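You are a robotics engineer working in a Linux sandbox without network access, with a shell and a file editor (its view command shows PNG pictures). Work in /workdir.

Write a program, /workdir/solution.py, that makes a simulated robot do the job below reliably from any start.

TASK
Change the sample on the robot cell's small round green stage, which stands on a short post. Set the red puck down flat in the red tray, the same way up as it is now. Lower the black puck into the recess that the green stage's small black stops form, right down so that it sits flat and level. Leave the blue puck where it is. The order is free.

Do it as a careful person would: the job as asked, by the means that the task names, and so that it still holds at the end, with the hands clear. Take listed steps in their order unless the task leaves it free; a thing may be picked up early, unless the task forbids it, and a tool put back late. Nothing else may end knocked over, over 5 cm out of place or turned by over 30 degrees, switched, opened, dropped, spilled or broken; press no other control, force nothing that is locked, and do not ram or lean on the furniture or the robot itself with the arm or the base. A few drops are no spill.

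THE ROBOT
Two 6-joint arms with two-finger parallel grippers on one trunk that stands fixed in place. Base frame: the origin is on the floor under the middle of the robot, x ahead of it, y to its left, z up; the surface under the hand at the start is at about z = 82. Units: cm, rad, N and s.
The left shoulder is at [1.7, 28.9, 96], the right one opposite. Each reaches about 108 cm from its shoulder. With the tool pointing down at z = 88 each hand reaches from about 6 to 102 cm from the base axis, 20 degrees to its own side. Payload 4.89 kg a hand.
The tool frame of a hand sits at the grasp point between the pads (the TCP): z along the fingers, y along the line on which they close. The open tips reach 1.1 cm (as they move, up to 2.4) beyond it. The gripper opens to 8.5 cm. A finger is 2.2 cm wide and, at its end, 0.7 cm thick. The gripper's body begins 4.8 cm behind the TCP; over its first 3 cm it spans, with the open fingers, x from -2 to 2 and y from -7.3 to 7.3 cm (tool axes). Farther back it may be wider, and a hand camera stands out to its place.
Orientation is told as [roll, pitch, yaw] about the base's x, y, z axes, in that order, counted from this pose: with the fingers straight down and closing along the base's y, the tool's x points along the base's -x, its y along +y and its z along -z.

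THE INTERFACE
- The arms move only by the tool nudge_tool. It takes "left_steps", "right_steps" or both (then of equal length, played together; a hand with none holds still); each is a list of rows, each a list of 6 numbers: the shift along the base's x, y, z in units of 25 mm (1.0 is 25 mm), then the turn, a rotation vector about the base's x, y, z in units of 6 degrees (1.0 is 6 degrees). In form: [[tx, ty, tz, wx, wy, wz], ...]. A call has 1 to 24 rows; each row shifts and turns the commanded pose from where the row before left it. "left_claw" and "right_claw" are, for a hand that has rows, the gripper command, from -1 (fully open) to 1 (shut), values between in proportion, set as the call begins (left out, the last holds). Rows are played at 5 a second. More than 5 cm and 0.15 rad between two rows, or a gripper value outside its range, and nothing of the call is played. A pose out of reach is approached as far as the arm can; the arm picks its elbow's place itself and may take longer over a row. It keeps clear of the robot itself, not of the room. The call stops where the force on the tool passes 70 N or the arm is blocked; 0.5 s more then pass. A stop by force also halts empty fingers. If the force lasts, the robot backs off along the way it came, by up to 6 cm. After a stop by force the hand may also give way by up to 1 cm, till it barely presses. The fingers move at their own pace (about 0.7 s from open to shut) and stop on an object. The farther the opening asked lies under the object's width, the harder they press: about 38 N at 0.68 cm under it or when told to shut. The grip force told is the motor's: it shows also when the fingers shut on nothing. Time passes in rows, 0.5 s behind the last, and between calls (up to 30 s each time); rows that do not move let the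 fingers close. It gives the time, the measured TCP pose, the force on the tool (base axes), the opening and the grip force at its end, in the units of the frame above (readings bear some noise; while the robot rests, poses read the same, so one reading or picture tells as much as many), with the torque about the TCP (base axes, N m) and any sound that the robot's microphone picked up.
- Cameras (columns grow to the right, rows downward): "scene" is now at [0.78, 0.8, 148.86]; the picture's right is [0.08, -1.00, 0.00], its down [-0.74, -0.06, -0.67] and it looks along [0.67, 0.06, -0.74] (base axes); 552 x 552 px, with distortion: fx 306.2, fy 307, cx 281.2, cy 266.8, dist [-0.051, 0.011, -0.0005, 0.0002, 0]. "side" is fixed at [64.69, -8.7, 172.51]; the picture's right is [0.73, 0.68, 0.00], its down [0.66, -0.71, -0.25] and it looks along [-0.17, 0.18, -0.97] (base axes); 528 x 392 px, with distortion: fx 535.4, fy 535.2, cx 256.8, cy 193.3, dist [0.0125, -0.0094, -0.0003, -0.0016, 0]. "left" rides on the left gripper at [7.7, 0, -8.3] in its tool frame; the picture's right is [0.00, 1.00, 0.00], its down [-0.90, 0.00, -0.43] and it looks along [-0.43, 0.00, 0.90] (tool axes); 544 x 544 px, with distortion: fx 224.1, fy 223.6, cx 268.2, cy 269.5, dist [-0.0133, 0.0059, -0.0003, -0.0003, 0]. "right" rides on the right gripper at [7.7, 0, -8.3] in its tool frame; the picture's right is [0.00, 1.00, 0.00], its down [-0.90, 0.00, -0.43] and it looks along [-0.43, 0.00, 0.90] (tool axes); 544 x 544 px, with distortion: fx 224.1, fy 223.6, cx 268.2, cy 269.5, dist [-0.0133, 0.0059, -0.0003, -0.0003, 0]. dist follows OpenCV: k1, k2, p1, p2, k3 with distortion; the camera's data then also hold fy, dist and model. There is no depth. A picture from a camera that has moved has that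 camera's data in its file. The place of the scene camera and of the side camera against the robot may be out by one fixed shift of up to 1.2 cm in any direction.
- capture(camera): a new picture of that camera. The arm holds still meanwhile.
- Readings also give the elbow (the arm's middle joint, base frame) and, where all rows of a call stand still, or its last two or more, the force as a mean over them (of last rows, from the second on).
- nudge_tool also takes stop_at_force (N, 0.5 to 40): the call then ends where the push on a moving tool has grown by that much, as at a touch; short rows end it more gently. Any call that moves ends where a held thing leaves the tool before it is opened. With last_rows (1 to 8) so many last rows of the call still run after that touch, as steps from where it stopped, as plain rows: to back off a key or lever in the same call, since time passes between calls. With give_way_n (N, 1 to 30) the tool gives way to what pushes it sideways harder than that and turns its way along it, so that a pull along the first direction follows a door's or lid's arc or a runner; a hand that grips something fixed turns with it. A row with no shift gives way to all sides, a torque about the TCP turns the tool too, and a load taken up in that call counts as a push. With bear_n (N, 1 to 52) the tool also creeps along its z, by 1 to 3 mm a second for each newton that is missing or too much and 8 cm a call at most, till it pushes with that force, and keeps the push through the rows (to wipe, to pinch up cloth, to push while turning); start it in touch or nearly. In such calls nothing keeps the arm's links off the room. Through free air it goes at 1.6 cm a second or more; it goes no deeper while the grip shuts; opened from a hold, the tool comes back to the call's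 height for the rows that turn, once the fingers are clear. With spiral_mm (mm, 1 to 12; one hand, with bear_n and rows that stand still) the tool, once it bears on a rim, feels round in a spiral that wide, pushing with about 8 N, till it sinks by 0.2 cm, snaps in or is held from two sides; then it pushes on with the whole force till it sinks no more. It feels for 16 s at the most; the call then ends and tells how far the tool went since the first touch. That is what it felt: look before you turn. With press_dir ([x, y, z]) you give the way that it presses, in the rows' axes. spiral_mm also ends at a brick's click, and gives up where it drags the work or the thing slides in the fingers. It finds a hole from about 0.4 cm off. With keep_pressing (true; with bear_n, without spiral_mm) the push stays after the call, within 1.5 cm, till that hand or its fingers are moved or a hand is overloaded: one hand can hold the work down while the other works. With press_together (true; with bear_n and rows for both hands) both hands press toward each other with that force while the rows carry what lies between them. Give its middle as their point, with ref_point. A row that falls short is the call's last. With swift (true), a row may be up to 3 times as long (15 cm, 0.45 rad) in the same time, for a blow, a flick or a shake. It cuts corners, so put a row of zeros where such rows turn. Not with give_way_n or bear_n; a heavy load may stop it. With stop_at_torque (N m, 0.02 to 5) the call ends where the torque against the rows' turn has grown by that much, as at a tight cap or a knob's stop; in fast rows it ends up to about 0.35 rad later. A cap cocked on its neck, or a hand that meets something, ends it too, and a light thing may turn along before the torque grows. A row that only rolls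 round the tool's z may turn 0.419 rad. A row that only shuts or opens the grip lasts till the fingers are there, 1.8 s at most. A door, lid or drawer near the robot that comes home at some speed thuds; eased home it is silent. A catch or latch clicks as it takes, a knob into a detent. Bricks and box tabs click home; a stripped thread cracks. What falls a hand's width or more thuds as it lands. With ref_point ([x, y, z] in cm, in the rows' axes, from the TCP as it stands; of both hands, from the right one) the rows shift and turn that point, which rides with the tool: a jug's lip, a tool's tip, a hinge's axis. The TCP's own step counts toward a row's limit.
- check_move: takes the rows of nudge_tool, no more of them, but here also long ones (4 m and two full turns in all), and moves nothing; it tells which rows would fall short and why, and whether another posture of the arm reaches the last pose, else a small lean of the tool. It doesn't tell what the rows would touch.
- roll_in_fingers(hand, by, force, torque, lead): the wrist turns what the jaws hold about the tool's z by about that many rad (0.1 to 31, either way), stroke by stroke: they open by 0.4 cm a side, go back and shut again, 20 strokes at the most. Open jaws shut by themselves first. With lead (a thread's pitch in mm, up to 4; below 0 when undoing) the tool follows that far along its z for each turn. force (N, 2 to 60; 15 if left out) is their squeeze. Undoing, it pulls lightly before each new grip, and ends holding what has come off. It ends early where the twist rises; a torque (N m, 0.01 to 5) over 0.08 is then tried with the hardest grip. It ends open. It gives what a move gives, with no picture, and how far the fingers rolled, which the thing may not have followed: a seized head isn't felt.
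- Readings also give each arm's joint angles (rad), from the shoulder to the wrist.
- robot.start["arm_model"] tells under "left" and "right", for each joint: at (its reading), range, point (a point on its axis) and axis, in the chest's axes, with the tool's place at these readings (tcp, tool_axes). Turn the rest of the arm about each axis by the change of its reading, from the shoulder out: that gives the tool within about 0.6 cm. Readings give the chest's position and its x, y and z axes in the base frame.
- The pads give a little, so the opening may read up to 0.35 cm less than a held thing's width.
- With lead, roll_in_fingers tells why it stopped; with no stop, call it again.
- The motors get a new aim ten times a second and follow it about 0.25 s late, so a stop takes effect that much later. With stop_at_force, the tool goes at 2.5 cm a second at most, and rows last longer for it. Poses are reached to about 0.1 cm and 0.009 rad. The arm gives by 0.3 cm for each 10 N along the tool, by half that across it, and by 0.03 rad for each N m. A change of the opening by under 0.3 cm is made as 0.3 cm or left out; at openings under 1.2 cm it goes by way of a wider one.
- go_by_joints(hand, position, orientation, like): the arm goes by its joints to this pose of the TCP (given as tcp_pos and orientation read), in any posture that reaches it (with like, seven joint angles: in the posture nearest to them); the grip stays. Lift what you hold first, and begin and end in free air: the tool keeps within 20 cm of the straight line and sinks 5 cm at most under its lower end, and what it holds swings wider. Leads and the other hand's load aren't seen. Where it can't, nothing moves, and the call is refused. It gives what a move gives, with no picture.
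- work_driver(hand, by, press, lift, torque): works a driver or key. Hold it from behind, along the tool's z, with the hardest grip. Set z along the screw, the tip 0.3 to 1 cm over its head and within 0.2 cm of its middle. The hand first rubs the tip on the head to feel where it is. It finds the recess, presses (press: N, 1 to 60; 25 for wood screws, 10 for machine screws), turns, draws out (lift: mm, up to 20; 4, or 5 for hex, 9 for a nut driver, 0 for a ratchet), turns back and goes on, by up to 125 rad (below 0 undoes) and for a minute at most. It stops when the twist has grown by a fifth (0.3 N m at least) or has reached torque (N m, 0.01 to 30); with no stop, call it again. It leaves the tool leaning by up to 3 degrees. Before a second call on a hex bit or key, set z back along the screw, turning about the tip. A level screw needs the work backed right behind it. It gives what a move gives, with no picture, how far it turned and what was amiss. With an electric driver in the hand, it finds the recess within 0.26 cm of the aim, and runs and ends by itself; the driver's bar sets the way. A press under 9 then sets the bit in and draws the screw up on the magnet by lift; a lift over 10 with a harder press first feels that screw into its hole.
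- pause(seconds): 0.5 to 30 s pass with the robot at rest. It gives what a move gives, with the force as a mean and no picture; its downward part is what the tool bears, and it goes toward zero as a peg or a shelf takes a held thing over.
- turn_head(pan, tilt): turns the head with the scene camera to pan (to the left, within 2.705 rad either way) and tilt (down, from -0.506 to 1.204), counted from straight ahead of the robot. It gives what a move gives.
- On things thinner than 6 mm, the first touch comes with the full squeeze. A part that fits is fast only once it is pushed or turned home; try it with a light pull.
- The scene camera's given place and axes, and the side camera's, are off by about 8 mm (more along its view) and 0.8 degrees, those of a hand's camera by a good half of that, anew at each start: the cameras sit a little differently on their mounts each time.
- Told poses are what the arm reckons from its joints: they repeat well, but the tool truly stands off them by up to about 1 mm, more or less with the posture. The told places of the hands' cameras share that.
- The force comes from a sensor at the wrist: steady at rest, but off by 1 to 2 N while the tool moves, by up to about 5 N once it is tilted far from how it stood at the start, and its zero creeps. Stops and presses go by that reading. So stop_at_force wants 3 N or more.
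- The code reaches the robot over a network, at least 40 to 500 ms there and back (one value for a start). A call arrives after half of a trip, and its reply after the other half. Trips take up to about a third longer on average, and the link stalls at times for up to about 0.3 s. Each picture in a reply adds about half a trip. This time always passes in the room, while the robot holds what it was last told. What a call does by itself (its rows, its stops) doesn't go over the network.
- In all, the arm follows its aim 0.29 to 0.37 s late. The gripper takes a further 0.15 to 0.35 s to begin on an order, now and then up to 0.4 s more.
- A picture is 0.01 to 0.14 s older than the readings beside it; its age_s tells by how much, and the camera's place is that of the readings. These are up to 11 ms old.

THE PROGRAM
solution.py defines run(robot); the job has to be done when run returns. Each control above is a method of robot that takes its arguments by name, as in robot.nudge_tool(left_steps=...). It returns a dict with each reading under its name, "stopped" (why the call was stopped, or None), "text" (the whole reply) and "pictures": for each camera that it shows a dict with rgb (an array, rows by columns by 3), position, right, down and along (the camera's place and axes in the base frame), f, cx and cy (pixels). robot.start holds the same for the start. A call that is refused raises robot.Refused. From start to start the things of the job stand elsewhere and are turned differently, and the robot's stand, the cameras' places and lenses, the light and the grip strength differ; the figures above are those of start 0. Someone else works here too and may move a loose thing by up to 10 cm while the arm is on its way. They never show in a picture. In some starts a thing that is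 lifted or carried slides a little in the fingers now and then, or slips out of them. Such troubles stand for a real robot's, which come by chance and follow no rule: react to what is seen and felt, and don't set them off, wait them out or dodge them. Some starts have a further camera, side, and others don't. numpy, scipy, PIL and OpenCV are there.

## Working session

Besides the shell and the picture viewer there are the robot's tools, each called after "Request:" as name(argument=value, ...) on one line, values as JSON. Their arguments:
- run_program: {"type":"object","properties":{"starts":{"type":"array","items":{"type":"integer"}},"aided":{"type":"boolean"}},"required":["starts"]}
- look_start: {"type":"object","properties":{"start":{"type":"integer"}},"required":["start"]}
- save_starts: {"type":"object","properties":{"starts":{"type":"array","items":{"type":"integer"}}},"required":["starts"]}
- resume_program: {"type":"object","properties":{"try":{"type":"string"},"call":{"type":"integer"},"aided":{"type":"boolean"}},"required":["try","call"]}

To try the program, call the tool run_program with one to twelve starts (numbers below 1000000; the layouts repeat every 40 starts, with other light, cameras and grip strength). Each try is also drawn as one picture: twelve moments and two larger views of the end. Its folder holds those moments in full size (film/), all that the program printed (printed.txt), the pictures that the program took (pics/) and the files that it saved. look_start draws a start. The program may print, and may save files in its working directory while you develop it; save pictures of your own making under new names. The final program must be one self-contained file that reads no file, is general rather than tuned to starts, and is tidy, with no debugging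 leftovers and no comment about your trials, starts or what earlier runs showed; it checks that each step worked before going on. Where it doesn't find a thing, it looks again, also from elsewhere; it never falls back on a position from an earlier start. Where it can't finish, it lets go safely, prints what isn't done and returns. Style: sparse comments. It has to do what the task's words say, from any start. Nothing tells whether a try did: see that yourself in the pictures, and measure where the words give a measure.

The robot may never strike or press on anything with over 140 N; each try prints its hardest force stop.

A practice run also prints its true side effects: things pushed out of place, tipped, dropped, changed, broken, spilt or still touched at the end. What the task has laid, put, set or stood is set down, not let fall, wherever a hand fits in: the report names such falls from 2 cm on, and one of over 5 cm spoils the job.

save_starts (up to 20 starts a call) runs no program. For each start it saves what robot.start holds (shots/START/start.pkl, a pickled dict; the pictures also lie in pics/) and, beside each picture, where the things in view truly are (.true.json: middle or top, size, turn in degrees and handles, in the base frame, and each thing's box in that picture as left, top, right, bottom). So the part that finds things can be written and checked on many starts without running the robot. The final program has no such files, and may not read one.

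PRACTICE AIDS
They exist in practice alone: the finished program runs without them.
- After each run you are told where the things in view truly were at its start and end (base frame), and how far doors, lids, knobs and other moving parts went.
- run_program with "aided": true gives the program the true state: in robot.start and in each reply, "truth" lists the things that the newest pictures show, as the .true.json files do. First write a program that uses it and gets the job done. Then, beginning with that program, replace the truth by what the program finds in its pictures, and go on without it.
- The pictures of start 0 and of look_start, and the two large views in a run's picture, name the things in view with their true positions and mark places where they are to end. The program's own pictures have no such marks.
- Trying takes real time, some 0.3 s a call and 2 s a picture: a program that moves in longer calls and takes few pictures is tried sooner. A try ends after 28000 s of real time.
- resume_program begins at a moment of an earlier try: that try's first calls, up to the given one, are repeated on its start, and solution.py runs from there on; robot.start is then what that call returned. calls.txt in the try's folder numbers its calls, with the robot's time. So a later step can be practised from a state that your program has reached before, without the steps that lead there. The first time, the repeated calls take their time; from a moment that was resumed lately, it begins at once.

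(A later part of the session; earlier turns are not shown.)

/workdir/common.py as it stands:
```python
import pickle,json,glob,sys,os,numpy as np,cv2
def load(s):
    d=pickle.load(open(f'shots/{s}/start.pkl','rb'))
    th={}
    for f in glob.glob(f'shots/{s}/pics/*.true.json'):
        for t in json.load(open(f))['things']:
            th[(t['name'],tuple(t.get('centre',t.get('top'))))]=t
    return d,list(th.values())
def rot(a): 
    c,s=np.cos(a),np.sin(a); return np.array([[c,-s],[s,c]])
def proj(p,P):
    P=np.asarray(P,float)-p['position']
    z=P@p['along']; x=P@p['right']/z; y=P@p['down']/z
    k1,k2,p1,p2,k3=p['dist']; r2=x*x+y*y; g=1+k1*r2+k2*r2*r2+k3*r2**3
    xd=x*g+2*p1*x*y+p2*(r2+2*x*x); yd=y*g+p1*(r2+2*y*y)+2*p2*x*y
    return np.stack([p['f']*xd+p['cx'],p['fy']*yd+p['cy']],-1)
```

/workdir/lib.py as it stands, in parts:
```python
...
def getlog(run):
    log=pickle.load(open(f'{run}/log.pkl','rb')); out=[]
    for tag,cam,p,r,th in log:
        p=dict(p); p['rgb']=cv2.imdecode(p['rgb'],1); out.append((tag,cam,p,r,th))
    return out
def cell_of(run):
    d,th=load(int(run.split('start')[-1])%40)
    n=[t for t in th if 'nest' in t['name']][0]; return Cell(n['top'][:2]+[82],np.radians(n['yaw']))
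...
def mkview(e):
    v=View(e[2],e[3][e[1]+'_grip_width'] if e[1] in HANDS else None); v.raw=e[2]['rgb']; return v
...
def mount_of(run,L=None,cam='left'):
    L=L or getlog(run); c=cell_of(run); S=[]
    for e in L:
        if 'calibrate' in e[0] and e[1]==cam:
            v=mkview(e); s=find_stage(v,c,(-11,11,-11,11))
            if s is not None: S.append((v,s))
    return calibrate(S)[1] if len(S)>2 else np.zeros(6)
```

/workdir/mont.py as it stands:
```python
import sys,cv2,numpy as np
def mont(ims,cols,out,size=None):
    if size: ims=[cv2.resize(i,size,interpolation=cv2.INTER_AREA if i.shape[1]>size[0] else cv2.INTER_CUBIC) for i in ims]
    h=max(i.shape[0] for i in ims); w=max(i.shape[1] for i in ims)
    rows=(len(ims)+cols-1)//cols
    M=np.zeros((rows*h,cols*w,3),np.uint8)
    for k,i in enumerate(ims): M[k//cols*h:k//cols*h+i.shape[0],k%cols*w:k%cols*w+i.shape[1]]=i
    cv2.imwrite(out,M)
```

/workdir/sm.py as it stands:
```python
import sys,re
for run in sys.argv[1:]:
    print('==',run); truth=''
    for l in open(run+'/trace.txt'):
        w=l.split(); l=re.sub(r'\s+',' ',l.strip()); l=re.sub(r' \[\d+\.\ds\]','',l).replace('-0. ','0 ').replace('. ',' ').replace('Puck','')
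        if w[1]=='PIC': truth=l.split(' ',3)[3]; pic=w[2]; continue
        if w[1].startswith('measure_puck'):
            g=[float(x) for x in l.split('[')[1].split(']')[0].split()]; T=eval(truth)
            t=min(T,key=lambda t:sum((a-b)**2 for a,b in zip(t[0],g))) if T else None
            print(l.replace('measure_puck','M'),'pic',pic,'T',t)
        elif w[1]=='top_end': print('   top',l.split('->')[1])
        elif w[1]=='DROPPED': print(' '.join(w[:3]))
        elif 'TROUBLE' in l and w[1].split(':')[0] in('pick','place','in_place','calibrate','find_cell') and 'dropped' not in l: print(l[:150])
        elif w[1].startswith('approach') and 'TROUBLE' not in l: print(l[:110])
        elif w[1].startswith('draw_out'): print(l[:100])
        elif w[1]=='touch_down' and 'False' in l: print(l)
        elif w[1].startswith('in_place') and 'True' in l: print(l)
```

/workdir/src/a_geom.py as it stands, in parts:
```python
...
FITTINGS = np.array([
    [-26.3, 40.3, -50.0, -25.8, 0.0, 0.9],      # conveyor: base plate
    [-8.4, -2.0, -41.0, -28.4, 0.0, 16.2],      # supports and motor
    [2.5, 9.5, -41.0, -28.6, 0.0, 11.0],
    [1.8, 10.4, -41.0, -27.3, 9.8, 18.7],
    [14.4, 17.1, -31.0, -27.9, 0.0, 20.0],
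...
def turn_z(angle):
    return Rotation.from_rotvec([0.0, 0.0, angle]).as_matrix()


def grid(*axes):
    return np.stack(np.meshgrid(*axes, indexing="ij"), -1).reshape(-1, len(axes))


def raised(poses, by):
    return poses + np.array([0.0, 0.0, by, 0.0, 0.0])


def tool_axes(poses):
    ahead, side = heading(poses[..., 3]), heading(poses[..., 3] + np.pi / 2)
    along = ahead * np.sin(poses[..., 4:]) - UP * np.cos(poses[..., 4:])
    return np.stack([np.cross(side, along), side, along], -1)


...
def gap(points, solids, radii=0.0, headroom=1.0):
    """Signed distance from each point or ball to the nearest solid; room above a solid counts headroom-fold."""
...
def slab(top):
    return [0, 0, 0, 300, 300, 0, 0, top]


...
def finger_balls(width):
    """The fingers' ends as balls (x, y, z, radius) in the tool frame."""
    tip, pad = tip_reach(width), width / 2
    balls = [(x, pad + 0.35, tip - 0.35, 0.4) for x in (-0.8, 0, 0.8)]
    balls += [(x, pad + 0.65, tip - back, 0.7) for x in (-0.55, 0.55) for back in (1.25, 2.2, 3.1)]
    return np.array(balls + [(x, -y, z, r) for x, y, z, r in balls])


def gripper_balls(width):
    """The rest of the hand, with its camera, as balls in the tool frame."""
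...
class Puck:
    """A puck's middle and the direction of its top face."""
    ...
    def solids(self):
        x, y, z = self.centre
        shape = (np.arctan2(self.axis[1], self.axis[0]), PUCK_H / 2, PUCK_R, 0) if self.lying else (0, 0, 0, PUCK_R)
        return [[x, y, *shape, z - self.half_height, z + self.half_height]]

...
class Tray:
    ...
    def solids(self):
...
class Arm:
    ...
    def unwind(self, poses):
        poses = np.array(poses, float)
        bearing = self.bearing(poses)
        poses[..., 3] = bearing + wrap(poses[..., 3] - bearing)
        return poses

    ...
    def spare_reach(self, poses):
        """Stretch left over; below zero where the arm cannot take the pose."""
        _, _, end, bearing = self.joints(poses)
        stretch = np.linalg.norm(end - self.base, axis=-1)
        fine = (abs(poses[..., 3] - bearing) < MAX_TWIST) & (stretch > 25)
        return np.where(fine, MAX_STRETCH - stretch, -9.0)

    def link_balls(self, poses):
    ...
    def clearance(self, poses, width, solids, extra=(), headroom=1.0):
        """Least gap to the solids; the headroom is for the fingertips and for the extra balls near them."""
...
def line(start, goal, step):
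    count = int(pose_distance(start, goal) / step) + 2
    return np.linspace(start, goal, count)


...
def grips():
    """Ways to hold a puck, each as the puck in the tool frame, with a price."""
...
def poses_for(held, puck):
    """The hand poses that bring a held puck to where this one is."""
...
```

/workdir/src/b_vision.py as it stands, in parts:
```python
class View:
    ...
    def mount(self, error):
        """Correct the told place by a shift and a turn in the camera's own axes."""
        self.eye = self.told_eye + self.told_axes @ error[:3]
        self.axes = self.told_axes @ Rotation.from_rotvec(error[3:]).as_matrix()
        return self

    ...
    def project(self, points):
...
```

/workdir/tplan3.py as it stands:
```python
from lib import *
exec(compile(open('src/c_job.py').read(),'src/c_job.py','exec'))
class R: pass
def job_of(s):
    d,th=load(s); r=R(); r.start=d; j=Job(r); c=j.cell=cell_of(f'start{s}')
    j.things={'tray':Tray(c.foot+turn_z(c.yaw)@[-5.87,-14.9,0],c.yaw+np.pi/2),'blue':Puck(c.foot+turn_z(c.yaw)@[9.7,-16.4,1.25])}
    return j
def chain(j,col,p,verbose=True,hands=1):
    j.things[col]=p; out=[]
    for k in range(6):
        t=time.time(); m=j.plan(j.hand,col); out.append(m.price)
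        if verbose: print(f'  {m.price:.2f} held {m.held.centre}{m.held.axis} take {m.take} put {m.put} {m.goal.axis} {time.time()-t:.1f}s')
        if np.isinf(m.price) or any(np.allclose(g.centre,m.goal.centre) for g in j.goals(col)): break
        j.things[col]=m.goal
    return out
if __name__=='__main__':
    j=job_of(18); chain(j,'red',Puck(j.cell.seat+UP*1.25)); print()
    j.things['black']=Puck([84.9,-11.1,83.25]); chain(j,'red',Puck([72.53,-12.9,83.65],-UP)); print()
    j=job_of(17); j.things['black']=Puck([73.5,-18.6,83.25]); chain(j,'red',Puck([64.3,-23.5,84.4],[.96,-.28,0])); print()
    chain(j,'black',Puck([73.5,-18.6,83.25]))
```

Request:
run_program(starts=[224,225,226,227,228,229,230,231,232,233,234,235], aided=true)

```text
start 224: the program ran to its end; ended at 157 s after 79 calls; force stops 0; side effects: none; picture: runs/024_start224/film.png
truly, at the start (base frame, cm): round workpiece middle [69.0, 4.8, 91.2], turned 1.0 degrees; reject tray top [63.5, -10.3, 82.4], turned 91.0 degrees; round workpiece middle [79.0, -3.2, 83.2], turned 126.0 degrees; first cell pick-up nest top [69.0, 4.8, 90.0], turned 1.0 degrees; first robot wrist middle [79.7, 26.7, 143.0], turned to 0.0 degrees (shut -100.0, open 30.0); reject tray middle [63.5, -10.3, 83.2], turned 91.0 degrees; round workpiece middle [79.0, -11.4, 83.2], turned 26.0 degrees
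truly, at the end (base frame, cm): round workpiece middle [63.8, -13.3, 83.6], turned 42.0 degrees; reject tray top [63.5, -10.3, 82.4], turned 91.0 degrees; round workpiece middle [69.0, 4.8, 91.2], turned 126.0 degrees; first cell pick-up nest top [69.0, 4.8, 90.0], turned 1.0 degrees
truly, parts that move: first robot wrist turns from -100 (shut) to 30 (open) degrees: 0 at the start, 0 to 0 on the way, 0 at the end; first robot turret turns from -70 (shut) to 70 (open) degrees: 0 at the start, 0 to 0 on the way, 0 at the end; first cell master button slides from 0 (shut) to 4 (open) mm: -0 at the start, -0 to -0 on the way, -0 at the end; first cell teach button slides from 0 (shut) to 4 (open) mm: -0 at the start, -0 to -0 on the way, -0 at the end; first cell emergency stop slides from 0 (shut) to 10 (open) mm: 0 at the start, 0 to 0 on the way, 0 at the end; first cell motors button slides from 0 (shut) to 4 (open) mm: -0 at the start, -0 to -0 on the way, -0 at the end
The red puck sits flat in the red tray.
The black puck sits flat in the recess of the stage.

start 225: the program ran to its end; ended at 140 s after 75 calls; force stops 0; side effects: none; picture: runs/024_start225/film.png
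truly, at the start (base frame, cm): round workpiece middle [70.2, 7.9, 91.2], turned 1.0 degrees; reject tray top [64.6, -7.1, 82.4], turned 91.0 degrees; round workpiece middle [76.2, 1.3, 83.2], turned 69.0 degrees; first cell pick-up nest top [70.2, 7.9, 90.0], turned 1.0 degrees; first robot wrist middle [81.1, 29.6, 143.0], turned to 0.0 degrees (shut -100.0, open 30.0); first cell motors button middle [33.1, 21.8, 76.5], slid to -0.0 (shut 0.0, open 0.4); first cell teach button middle [33.2, 16.3, 76.5], slid to -0.0 (shut 0.0, open 0.4); reject tray middle [64.6, -7.1, 83.2], turned 91.0 degrees; first cell master button middle [35.6, 8.1, 76.5], slid to -0.0 (shut 0.0, open 0.4); first cell emergency stop middle [29.3, 8.0, 78.8], slid to 0.0 (shut 0.0, open 1.0)
truly, at the end (base frame, cm): round workpiece middle [64.0, -8.6, 83.6], turned -48.0 degrees; reject tray top [64.6, -7.1, 82.4], turned 91.0 degrees; round workpiece middle [70.2, 8.1, 91.2], turned 69.0 degrees; first cell pick-up nest top [70.2, 7.9, 90.0], turned 1.0 degrees
truly, parts that move: first robot wrist turns from -100 (shut) to 30 (open) degrees: 0 at the start, 0 to 0 on the way, 0 at the end; first cell motors button slides from 0 (shut) to 4 (open) mm: -0 at the start, -0 to -0 on the way, -0 at the end; first cell teach button slides from 0 (shut) to 4 (open) mm: -0 at the start, -0 to -0 on the way, -0 at the end; first cell master button slides from 0 (shut) to 4 (open) mm: -0 at the start, -0 to -0 on the way, -0 at the end; first cell emergency stop slides from 0 (shut) to 10 (open) mm: 0 at the start, 0 to 0 on the way, 0 at the end; first robot turret turns from -70 (shut) to 70 (open) degrees: 0 at the start, 0 to 0 on the way, 0 at the end; first cell home button slides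 from 0 (shut) to 4 (open) mm: -0 at the start, -0 to -0 on the way, -0 at the end; first cell jog plus button slides from 0 (shut) to 4 (open) mm: -0 at the start, -0 to -0 on the way, -0 at the end
The red puck sits flat in the red tray.
The black puck sits flat in the recess of the stage.

start 226: the program ran to its end; ended at 155 s after 79 calls; force stops 0; side effects: none; picture: runs/024_start226/film.png
truly, at the start (base frame, cm): round workpiece middle [71.5, -6.2, 91.2], turned -4.0 degrees; reject tray top [64.7, -20.7, 82.4], turned 86.0 degrees; round workpiece middle [83.2, -15.1, 83.2], turned -129.0 degrees; first cell pick-up nest top [71.5, -6.2, 90.0], turned -4.0 degrees; first cell motors button middle [35.6, 10.7, 76.5], slid to -0.0 (shut 0.0, open 0.4); first cell teach button middle [35.3, 5.2, 76.5], slid to -0.0 (shut 0.0, open 0.4); first cell emergency stop middle [30.8, -2.9, 78.8], slid to 0.0 (shut 0.0, open 1.0); first cell master button middle [37.1, -3.3, 76.5], slid to -0.0 (shut 0.0, open 0.4); first cell home button middle [27.6, 11.2, 76.5], slid to -0.0 (shut 0.0, open 0.4); first cell start button middle [27.3, 5.7, 76.5], slid to -0.0 (shut 0.0, open 0.4); first cell jog plus button middle [28.0, 16.7, 76.5], slid to -0.0 (shut 0.0, open 0.4); reject tray middle [64.7, -20.7, 83.2], turned 86.0 degrees; first cell jog minus button middle [28.3, 21.6, 76.5], slid to -0.0 (shut 0.0, open 0.4)
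truly, at the end (base frame, cm): round workpiece middle [64.4, -20.7, 83.6], turned -33.0 degrees; reject tray top [64.7, -20.7, 82.4], turned 86.0 degrees; round workpiece middle [71.5, -6.3, 91.2], turned -127.0 degrees; first cell pick-up nest top [71.5, -6.2, 90.0], turned -4.0 degrees
truly, parts that move: first cell motors button slides from 0 (shut) to 4 (open) mm: -0 at the start, -0 to -0 on the way, -0 at the end; first cell teach button slides from 0 (shut) to 4 (open) mm: -0 at the start, -0 to -0 on the way, -0 at the end; first cell emergency stop slides from 0 (shut) to 10 (open) mm: 0 at the start, 0 to 0 on the way, 0 at the end; first cell master button slides from 0 (shut) to 4 (open) mm: -0 at the start, -0 to -0 on the way, -0 at the end; first cell home button slides from 0 (shut) to 4 (open) mm: -0 at the start, -0 to -0 on the way, -0 at the end; first cell start button slides from 0 (shut) to 4 (open) mm: -0 at the start, -0 to -0 on the way, -0 at the end; first cell jog plus button slides from 0 (shut) to 4 (open) mm: -0 at the start, -0 to -0 on the way, -0 at the end; first cell jog minus button slides from 0 (shut) to 4 (open) mm: -0 at the start, -0 to -0 on the way, -0 at the end
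The red puck sits flat in the red tray.
The black puck sits flat in the recess of the stage.

start 227: the program ran to its end; ended at 143 s after 75 calls; force stops 0; side effects: none; picture: runs/024_start227/film.png
truly, at the start (base frame, cm): round workpiece middle [70.0, 11.1, 91.2], turned 1.0 degrees; reject tray top [64.3, -3.9, 82.4], turned 91.0 degrees; round workpiece middle [74.1, 2.1, 83.2], turned 4.0 degrees; first cell pick-up nest top [70.0, 11.1, 90.0], turned 1.0 degrees; first cell motors button middle [32.9, 25.2, 76.5], slid to -0.0 (shut 0.0, open 0.4); first cell teach button middle [33.0, 19.7, 76.5], slid to -0.0 (shut 0.0, open 0.4); first cell master button middle [35.4, 11.4, 76.5], slid to -0.0 (shut 0.0, open 0.4); first cell emergency stop middle [29.1, 11.3, 78.8], slid to 0.0 (shut 0.0, open 1.0); first cell home button middle [24.9, 25.1, 76.5], slid to -0.0 (shut 0.0, open 0.4); first cell jog plus button middle [24.9, 30.6, 76.5], slid to -0.0 (shut 0.0, open 0.4); first cell start button middle [25.0, 19.6, 76.5], slid to -0.0 (shut 0.0, open 0.4); first cell jog minus button middle [24.8, 35.6, 76.5], slid to -0.0 (shut 0.0, open 0.4); first robot wrist middle [81.0, 32.8, 143.0], turned to 0.0 degrees (shut -100.0, open 30.0); reject tray middle [64.3, -3.9, 83.2], turned 91.0 degrees
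truly, at the end (base frame, cm): round workpiece middle [64.2, -3.8, 83.6], turned -79.0 degrees; reject tray top [64.3, -3.9, 82.4], turned 91.0 degrees; round workpiece middle [69.9, 11.0, 91.2], turned 5.0 degrees; first cell pick-up nest top [70.0, 11.1, 90.0], turned 1.0 degrees
truly, parts that move: first cell motors button slides from 0 (shut) to 4 (open) mm: -0 at the start, -0 to -0 on the way, -0 at the end; first cell teach button slides from 0 (shut) to 4 (open) mm: -0 at the start, -0 to -0 on the way, -0 at the end; first cell master button slides from 0 (shut) to 4 (open) mm: -0 at the start, -0 to -0 on the way, -0 at the end; first cell emergency stop slides from 0 (shut) to 10 (open) mm: 0 at the start, 0 to 0 on the way, 0 at the end; first cell home button slides from 0 (shut) to 4 (open) mm: -0 at the start, -0 to -0 on the way, -0 at the end; first cell jog plus button slides from 0 (shut) to 4 (open) mm: -0 at the start, -0 to -0 on the way, -0 at the end; first cell start button slides from 0 (shut) to 4 (open) mm: -0 at the start, -0 to -0 on the way, -0 at the end; first cell jog minus button slides from 0 (shut) to 4 (open) mm: -0 at the start, -0 to -0 on the way, -0 at the end
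The red puck sits flat in the red tray.
The black puck sits flat in the recess of the stage.

start 228: the program ran to its end; ended at 328 s after 129 calls; force stops 0; side effects: none; picture: runs/024_start228/film.png
truly, at the start (base frame, cm): round workpiece middle [71.2, 5.1, 91.2], turned 2.0 degrees; reject tray top [65.8, -10.0, 82.4], turned 92.0 degrees; round workpiece middle [85.2, -17.7, 83.2], turned -138.0 degrees; first cell pick-up nest top [71.2, 5.1, 90.0], turned 2.0 degrees; first cell motors button middle [33.8, 18.4, 76.5], slid to -0.0 (shut 0.0, open 0.4); first cell teach button middle [34.0, 12.9, 76.5], slid to -0.0 (shut 0.0, open 0.4); reject tray middle [65.8, -10.0, 83.2], turned 92.0 degrees; first cell master button middle [36.6, 4.7, 76.5], slid to -0.0 (shut 0.0, open 0.4); first cell emergency stop middle [30.3, 4.5, 78.8], slid to 0.0 (shut 0.0, open 1.0); first cell jog plus button middle [25.6, 23.6, 76.5], slid to -0.0 (shut 0.0, open 0.4); first cell home button middle [25.8, 18.1, 76.5], slid to -0.0 (shut 0.0, open 0.4); first cell jog minus button middle [25.4, 28.6, 76.5], slid to -0.0 (shut 0.0, open 0.4); first cell start button middle [26.0, 12.6, 76.5], slid to -0.0 (shut 0.0, open 0.4); first robot wrist middle [81.7, 27.0, 143.0], turned to 0.0 degrees (shut -100.0, open 30.0); first cell axis switch middle [24.7, 35.6, 77.1], turned to 0.0 degrees (shut 0.0, open 120.0)
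truly, at the end (base frame, cm): round workpiece middle [65.6, -10.0, 83.6], turned -37.0 degrees; reject tray top [65.8, -10.0, 82.4], turned 92.0 degrees; round workpiece middle [71.1, 5.1, 91.2], turned -174.0 degrees; first cell pick-up nest top [71.2, 5.1, 90.0], turned 2.0 degrees
truly, parts that move: first cell motors button slides from 0 (shut) to 4 (open) mm: -0 at the start, -0 to -0 on the way, -0 at the end; first cell teach button slides from 0 (shut) to 4 (open) mm: -0 at the start, -0 to -0 on the way, -0 at the end; first cell master button slides from 0 (shut) to 4 (open) mm: -0 at the start, -0 to -0 on the way, -0 at the end; first cell emergency stop slides from 0 (shut) to 10 (open) mm: 0 at the start, 0 to 0 on the way, 0 at the end; first cell jog plus button slides from 0 (shut) to 4 (open) mm: -0 at the start, -0 to -0 on the way, -0 at the end; first cell home button slides from 0 (shut) to 4 (open) mm: -0 at the start, -0 to -0 on the way, -0 at the end; first cell jog minus button slides from 0 (shut) to 4 (open) mm: -0 at the start, -0 to -0 on the way, -0 at the end; first cell start button slides from 0 (shut) to 4 (open) mm: -0 at the start, -0 to -0 on the way, -0 at the end
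Starting over with the red puck: the red puck has left the fingers.
Starting over with the black puck: the left hand did not arrive: stopped in row 8 (left hand): the held thing left the tool.
The red puck sits flat in the red tray.
The black puck sits flat in the recess of the stage.

start 229: the program ran to its end; ended at 149 s after 74 calls; force stops 0; side effects: none; picture: runs/024_start229/film.png
truly, at the start (base frame, cm): round workpiece middle [72.3, -7.4, 91.2], turned -5.0 degrees; reject tray top [65.0, -21.7, 82.4], turned 85.0 degrees; round workpiece middle [84.4, -16.9, 83.2], turned 19.0 degrees; first cell pick-up nest top [72.3, -7.4, 90.0], turned -5.0 degrees; reject tray middle [65.0, -21.7, 83.2], turned 85.0 degrees; first cell motors button middle [36.9, 10.6, 76.5], slid to -0.0 (shut 0.0, open 0.4); first cell teach button middle [36.4, 5.2, 76.5], slid to -0.0 (shut 0.0, open 0.4); first cell emergency stop middle [31.7, -2.7, 78.8], slid to 0.0 (shut 0.0, open 1.0); first cell master button middle [37.9, -3.3, 76.5], slid to -0.0 (shut 0.0, open 0.4); first cell home button middle [29.0, 11.4, 76.5], slid to -0.0 (shut 0.0, open 0.4); first cell start button middle [28.5, 5.9, 76.5], slid to -0.0 (shut 0.0, open 0.4); first cell jog plus button middle [29.5, 16.9, 76.5], slid to -0.0 (shut 0.0, open 0.4); first cell jog minus button middle [30.0, 21.9, 76.5], slid to -0.0 (shut 0.0, open 0.4); round workpiece middle [80.3, -24.6, 83.2], turned 20.0 degrees
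truly, at the end (base frame, cm): round workpiece middle [64.9, -21.6, 83.6], turned -36.0 degrees; reject tray top [65.0, -21.7, 82.4], turned 85.0 degrees; round workpiece middle [72.2, -7.3, 91.2], turned 27.0 degrees; first cell pick-up nest top [72.3, -7.4, 90.0], turned -5.0 degrees
truly, parts that move: first cell motors button slides from 0 (shut) to 4 (open) mm: -0 at the start, -0 to -0 on the way, -0 at the end; first cell teach button slides from 0 (shut) to 4 (open) mm: -0 at the start, -0 to -0 on the way, -0 at the end; first cell emergency stop slides from 0 (shut) to 10 (open) mm: 0 at the start, 0 to 0 on the way, 0 at the end; first cell master button slides from 0 (shut) to 4 (open) mm: -0 at the start, -0 to -0 on the way, -0 at the end; first cell home button slides from 0 (shut) to 4 (open) mm: -0 at the start, -0 to -0 on the way, -0 at the end; first cell start button slides from 0 (shut) to 4 (open) mm: -0 at the start, -0 to -0 on the way, -0 at the end; first cell jog plus button slides from 0 (shut) to 4 (open) mm: -0 at the start, -0 to -0 on the way, -0 at the end; first cell jog minus button slides from 0 (shut) to 4 (open) mm: -0 at the start, -0 to -0 on the way, -0 at the end
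The red puck sits flat in the red tray.
The black puck sits flat in the recess of the stage.

start 230: the program ran to its end; ended at 152 s after 80 calls; force stops 0; side effects: none; picture: runs/024_start230/film.png
truly, at the start (base frame, cm): round workpiece middle [75.4, 13.4, 91.2], turned -7.0 degrees; reject tray top [67.8, -0.8, 82.4], turned 83.0 degrees; round workpiece middle [80.6, -10.8, 83.2], turned -84.0 degrees; first cell pick-up nest top [75.4, 13.4, 90.0], turned -7.0 degrees; reject tray middle [67.8, -0.8, 83.2], turned 83.0 degrees; round workpiece middle [83.0, -4.1, 83.2], turned 18.0 degrees; first cell emergency stop middle [34.8, 18.9, 78.8], slid to 0.0 (shut 0.0, open 1.0); first cell master button middle [41.1, 18.2, 76.5], slid to -0.0 (shut 0.0, open 0.4); first cell teach button middle [39.8, 26.7, 76.5], slid to -0.0 (shut 0.0, open 0.4); first cell motors button middle [40.4, 32.2, 76.5], slid to -0.0 (shut 0.0, open 0.4); first cell start button middle [31.8, 27.6, 76.5], slid to -0.0 (shut 0.0, open 0.4)
truly, at the end (base frame, cm): round workpiece middle [67.5, -0.7, 83.6], turned -57.0 degrees; reject tray top [67.8, -0.8, 82.4], turned 83.0 degrees; round workpiece middle [75.4, 13.4, 91.2], turned -84.0 degrees; first cell pick-up nest top [75.4, 13.4, 90.0], turned -7.0 degrees
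truly, parts that move: first cell emergency stop slides from 0 (shut) to 10 (open) mm: 0 at the start, 0 to 0 on the way, 0 at the end; first cell master button slides from 0 (shut) to 4 (open) mm: -0 at the start, -0 to -0 on the way, -0 at the end; first cell teach button slides from 0 (shut) to 4 (open) mm: -0 at the start, -0 to -0 on the way, -0 at the end; first cell motors button slides from 0 (shut) to 4 (open) mm: -0 at the start, -0 to -0 on the way, -0 at the end; first cell start button slides from 0 (shut) to 4 (open) mm: -0 at the start, -0 to -0 on the way, -0 at the end; first robot wrist turns from -100 (shut) to 30 (open) degrees: 0 at the start, 0 to 0 on the way, 0 at the end; first robot turret turns from -70 (shut) to 70 (open) degrees: 0 at the start, 0 to 0 on the way, 0 at the end; first cell home button slides from 0 (shut) to 4 (open) mm: -0 at the start, -0 to -0 on the way, -0 at the end
The red puck sits flat in the red tray.
The black puck sits flat in the recess of the stage.

start 231: the program ran to its end; ended at 165 s after 66 calls; force stops 0; side effects: none; picture: runs/024_start231/film.png
truly, at the start (base frame, cm): round workpiece middle [75.9, 13.4, 91.2], turned -1.0 degrees; reject tray top [69.7, -1.4, 82.4], turned 89.0 degrees; round workpiece middle [91.7, -10.0, 83.2], turned 60.0 degrees; first cell pick-up nest top [75.9, 13.4, 90.0], turned -1.0 degrees; reject tray middle [69.7, -1.4, 83.2], turned 89.0 degrees
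truly, at the end (base frame, cm): round workpiece middle [69.6, -1.4, 83.6], turned -50.0 degrees; reject tray top [69.7, -1.4, 82.4], turned 89.0 degrees; round workpiece middle [98.0, -8.4, 83.2], turned 62.0 degrees; first cell pick-up nest top [75.9, 13.4, 90.0], turned -1.0 degrees
truly, parts that move: first robot wrist turns from -100 (shut) to 30 (open) degrees: 0 at the start, 0 to 0 on the way, 0 at the end; first robot turret turns from -70 (shut) to 70 (open) degrees: 0 at the start, 0 to 0 on the way, 0 at the end; first cell master button slides from 0 (shut) to 4 (open) mm: -0 at the start, -0 to -0 on the way, -0 at the end; first cell teach button slides from 0 (shut) to 4 (open) mm: -0 at the start, -0 to -0 on the way, -0 at the end; first cell emergency stop slides from 0 (shut) to 10 (open) mm: 0 at the start, 0 to 0 on the way, 0 at the end; first cell motors button slides from 0 (shut) to 4 (open) mm: -0 at the start, -0 to -0 on the way, -0 at the end; first robot cell hand turntable turns from 0 (shut) to 360 (open) degrees: 0 at the start, 0 to 0 on the way, 0 at the end; first cell start button slides from 0 (shut) to 4 (open) mm: -0 at the start, -0 to -0 on the way, -0 at the end
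Starting over with the black puck: the fingers missed the black puck.
Starting over with the black puck: no hand can get at the black puck.
Starting over with the black puck: no hand can get at the black puck.
Starting over with the black puck: no hand can get at the black puck.
The red puck sits flat in the red tray.
Not done: the black puck is not in the recess of the stage.

start 232: the program ran to its end; ended at 156 s after 75 calls; force stops 0; side effects: none; picture: runs/024_start232/film.png
truly, at the start (base frame, cm): round workpiece middle [73.1, -5.3, 91.2], turned 0.0 degrees; reject tray top [67.1, -20.2, 82.4], turned 90.0 degrees; round workpiece middle [76.2, -12.3, 83.2], turned 170.0 degrees; first cell pick-up nest top [73.1, -5.3, 90.0], turned 0.0 degrees; first cell motors button middle [36.3, 9.6, 76.5], slid to -0.0 (shut 0.0, open 0.4); first cell teach button middle [36.3, 4.1, 76.5], slid to -0.0 (shut 0.0, open 0.4); first cell master button middle [38.5, -4.2, 76.5], slid to -0.0 (shut 0.0, open 0.4); reject tray middle [67.1, -20.2, 83.2], turned 90.0 degrees; first robot wrist middle [84.6, 16.2, 143.0], turned to 0.0 degrees (shut -100.0, open 30.0); first cell jog plus button middle [28.4, 15.1, 76.5], slid to -0.0 (shut 0.0, open 0.4); first cell emergency stop middle [32.2, -4.2, 78.8], slid to 0.0 (shut 0.0, open 1.0); first cell home button middle [28.3, 9.6, 76.5], slid to -0.0 (shut 0.0, open 0.4); first cell jog minus button middle [28.4, 20.1, 76.5], slid to -0.0 (shut 0.0, open 0.4)
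truly, at the end (base frame, cm): round workpiece middle [67.0, -20.1, 83.6], turned -41.0 degrees; reject tray top [67.1, -20.2, 82.4], turned 90.0 degrees; round workpiece middle [73.1, -5.3, 91.2], turned 170.0 degrees; first cell pick-up nest top [73.1, -5.3, 90.0], turned 0.0 degrees
truly, parts that move: first cell motors button slides from 0 (shut) to 4 (open) mm: -0 at the start, -0 to -0 on the way, -0 at the end; first cell teach button slides from 0 (shut) to 4 (open) mm: -0 at the start, -0 to -0 on the way, -0 at the end; first cell master button slides from 0 (shut) to 4 (open) mm: -0 at the start, -0 to -0 on the way, -0 at the end; first robot wrist turns from -100 (shut) to 30 (open) degrees: 0 at the start, 0 to 0 on the way, 0 at the end; first cell jog plus button slides from 0 (shut) to 4 (open) mm: -0 at the start, -0 to -0 on the way, -0 at the end; first cell emergency stop slides from 0 (shut) to 10 (open) mm: 0 at the start, 0 to 0 on the way, 0 at the end; first cell home button slides from 0 (shut) to 4 (open) mm: -0 at the start, -0 to -0 on the way, -0 at the end; first cell jog minus button slides from 0 (shut) to 4 (open) mm: -0 at the start, -0 to -0 on the way, -0 at the end
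The red puck sits flat in the red tray.
The black puck sits flat in the recess of the stage.

start 233: the program ran to its end; ended at 276 s after 121 calls; force stops 0; side effects: none; picture: runs/024_start233/film.png
truly, at the start (base frame, cm): round workpiece middle [69.9, 12.3, 91.2], turned -5.0 degrees; reject tray top [62.7, -2.0, 82.4], turned 85.0 degrees; round workpiece middle [74.5, -10.6, 83.2], turned 86.0 degrees; first cell pick-up nest top [69.9, 12.3, 90.0], turned -5.0 degrees; reject tray middle [62.7, -2.0, 83.2], turned 85.0 degrees; first robot wrist middle [83.0, 32.8, 143.0], turned to 0.0 degrees (shut -100.0, open 30.0); first cell motors button middle [34.5, 30.1, 76.5], slid to -0.0 (shut 0.0, open 0.4)
truly, at the end (base frame, cm): round workpiece middle [62.4, -2.0, 83.6], turned 44.0 degrees; reject tray top [62.7, -2.0, 82.4], turned 85.0 degrees; round workpiece middle [69.9, 12.3, 91.2], turned 87.0 degrees; first cell pick-up nest top [69.9, 12.3, 90.0], turned -5.0 degrees
truly, parts that move: first robot wrist turns from -100 (shut) to 30 (open) degrees: 0 at the start, 0 to 0 on the way, 0 at the end; first cell motors button slides from 0 (shut) to 4 (open) mm: -0 at the start, -0 to -0 on the way, -0 at the end; first robot turret turns from -70 (shut) to 70 (open) degrees: 0 at the start, 0 to 0 on the way, 0 at the end; first cell master button slides from 0 (shut) to 4 (open) mm: -0 at the start, -0 to -0 on the way, -0 at the end; first cell teach button slides from 0 (shut) to 4 (open) mm: -0 at the start, -0 to -0 on the way, -0 at the end; first cell emergency stop slides from 0 (shut) to 10 (open) mm: 0 at the start, 0 to 0 on the way, 0 at the end
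Starting over with the red puck: the left hand did not arrive: stopped in row 6 (left hand): the held thing left the tool.
The red puck sits flat in the red tray.
The black puck sits flat in the recess of the stage.

start 234: the program ran to its end; ended at 512 s after 194 calls; force stops 0; side effects: none; picture: runs/024_start234/film.png
truly, at the start (base frame, cm): round workpiece middle [70.4, 0.3, 91.2], turned 1.0 degrees; reject tray top [64.7, -14.7, 82.4], turned 91.0 degrees; round workpiece middle [78.0, -8.3, 83.2], turned -138.0 degrees; first cell pick-up nest top [70.4, 0.3, 90.0], turned 1.0 degrees; reject tray middle [64.7, -14.7, 83.2], turned 91.0 degrees; first robot wrist middle [81.4, 22.0, 143.0], turned to 0.0 degrees (shut -100.0, open 30.0); first cell motors button middle [33.4, 14.5, 76.5], slid to -0.0 (shut 0.0, open 0.4); first cell teach button middle [33.4, 9.0, 76.5], slid to -0.0 (shut 0.0, open 0.4); round workpiece middle [80.2, -16.0, 83.2], turned 26.0 degrees; first cell master button middle [35.8, 0.7, 76.5], slid to -0.0 (shut 0.0, open 0.4)
truly, at the end (base frame, cm): round workpiece middle [64.4, -14.6, 83.6], turned -108.0 degrees; reject tray top [64.6, -15.0, 82.4], turned 92.0 degrees; round workpiece middle [70.4, 0.3, 91.2], turned -137.0 degrees; first cell pick-up nest top [70.4, 0.3, 90.0], turned 1.0 degrees
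truly, parts that move: first robot wrist turns from -100 (shut) to 30 (open) degrees: 0 at the start, 0 to 0 on the way, 0 at the end; first cell motors button slides from 0 (shut) to 4 (open) mm: -0 at the start, -0 to -0 on the way, -0 at the end; first cell teach button slides from 0 (shut) to 4 (open) mm: -0 at the start, -0 to -0 on the way, -0 at the end; first cell master button slides from 0 (shut) to 4 (open) mm: -0 at the start, -0 to -0 on the way, -0 at the end; first robot turret turns from -70 (shut) to 70 (open) degrees: 0 at the start, 0 to 0 on the way, 0 at the end; first cell emergency stop slides from 0 (shut) to 10 (open) mm: 0 at the start, 0 to 0 on the way, 0 at the end; first cell start button slides from 0 (shut) to 4 (open) mm: -0 at the start, -0 to -0 on the way, -0 at the end; first cell home button slides from 0 (shut) to 4 (open) mm: -0 at the start, -0 to -0 on the way, -0 at the end
Starting over with the red puck: the left hand did not arrive: stopped in row 7 (left hand): the held thing left the tool.
Starting over with the red puck: the left hand did not arrive: stopped in row 7 (left hand): the held thing left the tool.
The red puck sits flat in the red tray.
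The black puck sits flat in the recess of the stage.

start 235: the program ran to its end; ended at 174 s after 82 calls; force stops 0; side effects: none; picture: runs/024_start235/film.png
truly, at the start (base frame, cm): round workpiece middle [71.3, 12.5, 91.2], turned -5.0 degrees; reject tray top [64.2, -1.8, 82.4], turned 85.0 degrees; round workpiece middle [74.0, -11.0, 83.2], turned -30.0 degrees; first cell pick-up nest top [71.3, 12.5, 90.0], turned -5.0 degrees; first robot wrist middle [84.4, 33.1, 143.0], turned to 0.0 degrees (shut -100.0, open 30.0); reject tray middle [64.2, -1.8, 83.2], turned 85.0 degrees; round workpiece middle [79.5, -4.7, 83.2], turned 20.0 degrees
truly, at the end (base frame, cm): round workpiece middle [63.9, -1.8, 83.6], turned -55.0 degrees; reject tray top [64.2, -1.8, 82.4], turned 85.0 degrees; round workpiece middle [71.4, 12.4, 91.2], turned -27.0 degrees; first cell pick-up nest top [71.3, 12.5, 90.0], turned -5.0 degrees
truly, parts that move: first robot wrist turns from -100 (shut) to 30 (open) degrees: 0 at the start, 0 to 0 on the way, 0 at the end; first robot turret turns from -70 (shut) to 70 (open) degrees: 0 at the start, 0 to 0 on the way, 0 at the end; first cell master button slides from 0 (shut) to 4 (open) mm: -0 at the start, -0 to -0 on the way, -0 at the end; first cell teach button slides from 0 (shut) to 4 (open) mm: -0 at the start, -0 to -0 on the way, -0 at the end; first cell emergency stop slides from 0 (shut) to 10 (open) mm: 0 at the start, 0 to 0 on the way, 0 at the end; first cell motors button slides from 0 (shut) to 4 (open) mm: -0 at the start, -0 to -0 on the way, -0 at the end; first cell start button slides from 0 (shut) to 4 (open) mm: -0 at the start, -0 to -0 on the way,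 -0 at the end; first cell home button slides from 0 (shut) to 4 (open) mm: -0 at the start, -0 to -0 on the way, -0 at the end
The red puck sits flat in the red tray.
The black puck sits flat in the recess of the stage.
```

```bash
cd /workdir && for s in 224 225; do python sm.py runs/024_start$s | grep "M:red" | cut -c1-110;  grep "plan:red" runs/024_start$s/trace.txt | tail -1 | sed 's/  */ /g' | cut -c1-150; done; cat > t14.py <<'EOF'
from tplan3 import *
j=job_of(231); p=Puck([98,-8.4,83.25]); S=j.solids()+[slab(82)]
for h in (j.hand,j.spare):
    R=[]
    for held,pr in grips():
        P=poses_for(held,p)
        if not len(P): continue
        P=h.unwind(P); room=np.min([h.clearance(raised(P,b),4.7,S,finger_balls(4),6.) for b in (0,2.5,5)],0)
        R+=list(zip(room,P))
    R.sort(key=lambda r:-r[0])
    for room,P in R[:8:2]:
        P=P[None]; A=tool_axes(P)[0]; G=gripper_balls(4.7); C,r=h.link_balls(P)
        pts=np.r_[P[0,:3]+G[:,:3]@A.T,C[0]]; rad=np.r_[G[:,3],r+.5]
        g=np.array([gap(pts,[s],rad) for s in S]); k,b=np.unravel_index(g.argmin(),g.shape)
        print(h.name,round(room,2),P[0],'reach',h.spare_reach(P),'solid',k,'ball',b,len(G),(pts[b]-j.cell.foot)@turn_z(j.cell.yaw),rad[b])
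EOF
python t14.py; python - <<'EOF'
from lib import *
L=getlog('runs/024_start231'); print(len(L)); mont([L[i][2]['rgb'][:400,:,::-1] for i in (-1,-3)],2,'v/a1.png')
EOF
```

```text
73.1 M:red -> (([ 63.48 -10.35 83.65],[0 0 1.]), 0.60) pic 11 T ([63.5, -10.3, 83.6], 0)
126.2 M:red -> (([ 63.84 -10.4 83.27],[ 0.35 -0.35 0.87]), 0.13) pic 21 T ([63.8, -13.3, 83.6], 0)
 40.4 plan:red -> 0.09 held [-0. -0. -1.] take [0. 0. 0. 0. 0. 0.] put [ 5.5 63.36 -10.29 85.54 0.17 0. ] [0. 0. 1.] [0.7s]
68.1 M:red -> (([64.01 -8.57 83.65],[0 0 1.]), 0.59) pic 12 T ([64.0, -8.6, 83.6], 0)
119.0 M:red -> (([64.04 -8.59 83.65],[0 0 1.]), 0.61) pic 22 T ([64.0, -8.6, 83.6], 0)
 38.2 plan:red -> 0.17 held [-0. -0. -1.] take [0. 0. 0. 0. 0. 0.] put [ 5.5 64.17 -8.46 85.54 -2.97 0. ] [0. 0. 1.] [0.7s]
19Traceback (most recent call last):
  File "/workdir/t14.py", line 2, in <module>
    j=job_of(231); p=Puck([98,-8.4,83.25]); S=j.solids()+[slab(82)]
  File "/workdir/tplan3.py", line 5, in job_of
    d,th=load(s); r=R(); r.start=d; j=Job(r); c=j.cell=cell_of(f'start{s}')
         ~~~~^^^
  File "/workdir/common.py", line 3, in load
    d=pickle.load(open(f'shots/{s}/start.pkl','rb'))
                  ~~~~^^^^^^^^^^^^^^^^^^^^^^^^^^^^^
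FileNotFoundError: [Errno 2] No such file or directory: 'shots/231/start.pkl'
```

View /workdir/v/a1.png

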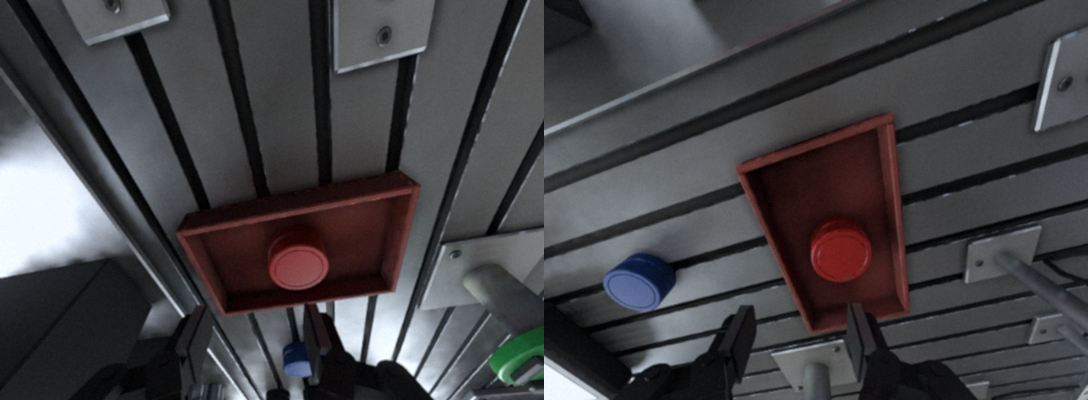

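```bash
cd /workdir && sed -i 's/job_of(231)/job_of(31)/' t14.py; python t14.py | sed 's/  */ /g'; python sm.py runs/024_start231 | cut -c1-130 | sed -n 5,8p; grep "plan:black" runs/024_start231/trace.txt | sed 's/  */ /g' | cut -c1-150 | head -3; python - <<'EOF'
from lib import *
L=getlog('runs/024_start231'); m=mount_of('runs/024_start231',L); c=cell_of('start231'); ims=[]
for i in (13,14,15):
    v=mkview(L[i]).mount(m); im=np.ascontiguousarray((255*(v.raw[...,::-1]/255.)**.6).astype(np.uint8))
    for b in FITTINGS[[3,4,5,21]]:
        P=grid(b[:2],b[2:4],b[4:]); Q=v.project(c.foot+P@turn_z(c.yaw).T)
        for a in range(8):
            for d in (1,2,4):
                if not a&d and abs(Q[[a,a+d]]-272).max()<420: cv2.line(im,tuple(Q[a].astype(int)),tuple(Q[a+d].astype(int)),(0,255,0))
    ims.append(im[:400])
mont(ims,3,'v/a1.png')
EOF
```

```text
left -1.02 [97.27 -7.79 85.32 -0.7 0.7 ] reach [0.71] solid 21 ball 1 27 [ 22.09 -16.79 4.92] 1.2
left -1.04 [97.45 -8.08 84.77 -0.52 0.7 ] reach [0.59] solid 21 ball 1 27 [ 21.58 -17.08 4.37] 1.2
left -1.09 [97.1 -8.07 85.32 -0.35 0.7 ] reach [0.64] solid 21 ball 1 27 [ 20.53 -17.2 4.92] 1.2
left -1.09 [96.86 -8.4 85.18 -0. 0.87] reach [0.25] solid 4 ball 14 27 [ 15.16 -27.44 8.45] 1.55
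right -6.82 [97.01 -7.57 84.97 2.44 -1.05] reach [0.42] solid 9 ball 43 27 [-21.58 -34.55 16.5 ] 4.9
right -7.02 [97.34 -7.85 84.42 2.44 -1.05] reach [0.22] solid 9 ball 43 27 [-21.38 -34.71 15.74] 4.9
right -7.12 [97.13 -7.67 85.18 2.44 -0.87] reach [0.56] solid 9 ball 43 27 [-21.33 -35.92 19.94] 4.9
right -7.27 [97.42 -7.91 84.63 2.44 -0.87] reach [0.42] solid 9 ball 43 27 [-21.13 -36.05 19.3 ] 4.9
81.0 approach:black -> ([91.24 -9.34 85.39 2.09 -0.52], ([-0.42 0 2.22],[ 0.5 0 -0.87]))
86.1 pick:black TROUBLE the fingers missed the black puck
95.3 pick:black TROUBLE no hand can get at the black puck
110.2 pick:black TROUBLE no hand can get at the black puck
 72.0 plan:black -> 0.83 held [ 0.5 -0. -0.87] take [ 5.5 91.62 -9.06 85.39 2.09 -0.52] put [ 5.5 76.1 14.03 93.39 1.22 -0.52] [0. 0. 1.] [0.8s]
 95.3 plan:black -> inf held [ 0. -0. 1.] take [inf inf inf inf inf inf] put [inf inf inf inf inf inf] [0. 0. 1.] [5.3s]
 95.3 plan:black -> inf held [ 0. -0. 1.] take [inf inf inf inf inf inf] put [inf inf inf inf inf inf] [0. 0. 1.] [5.3s]
```

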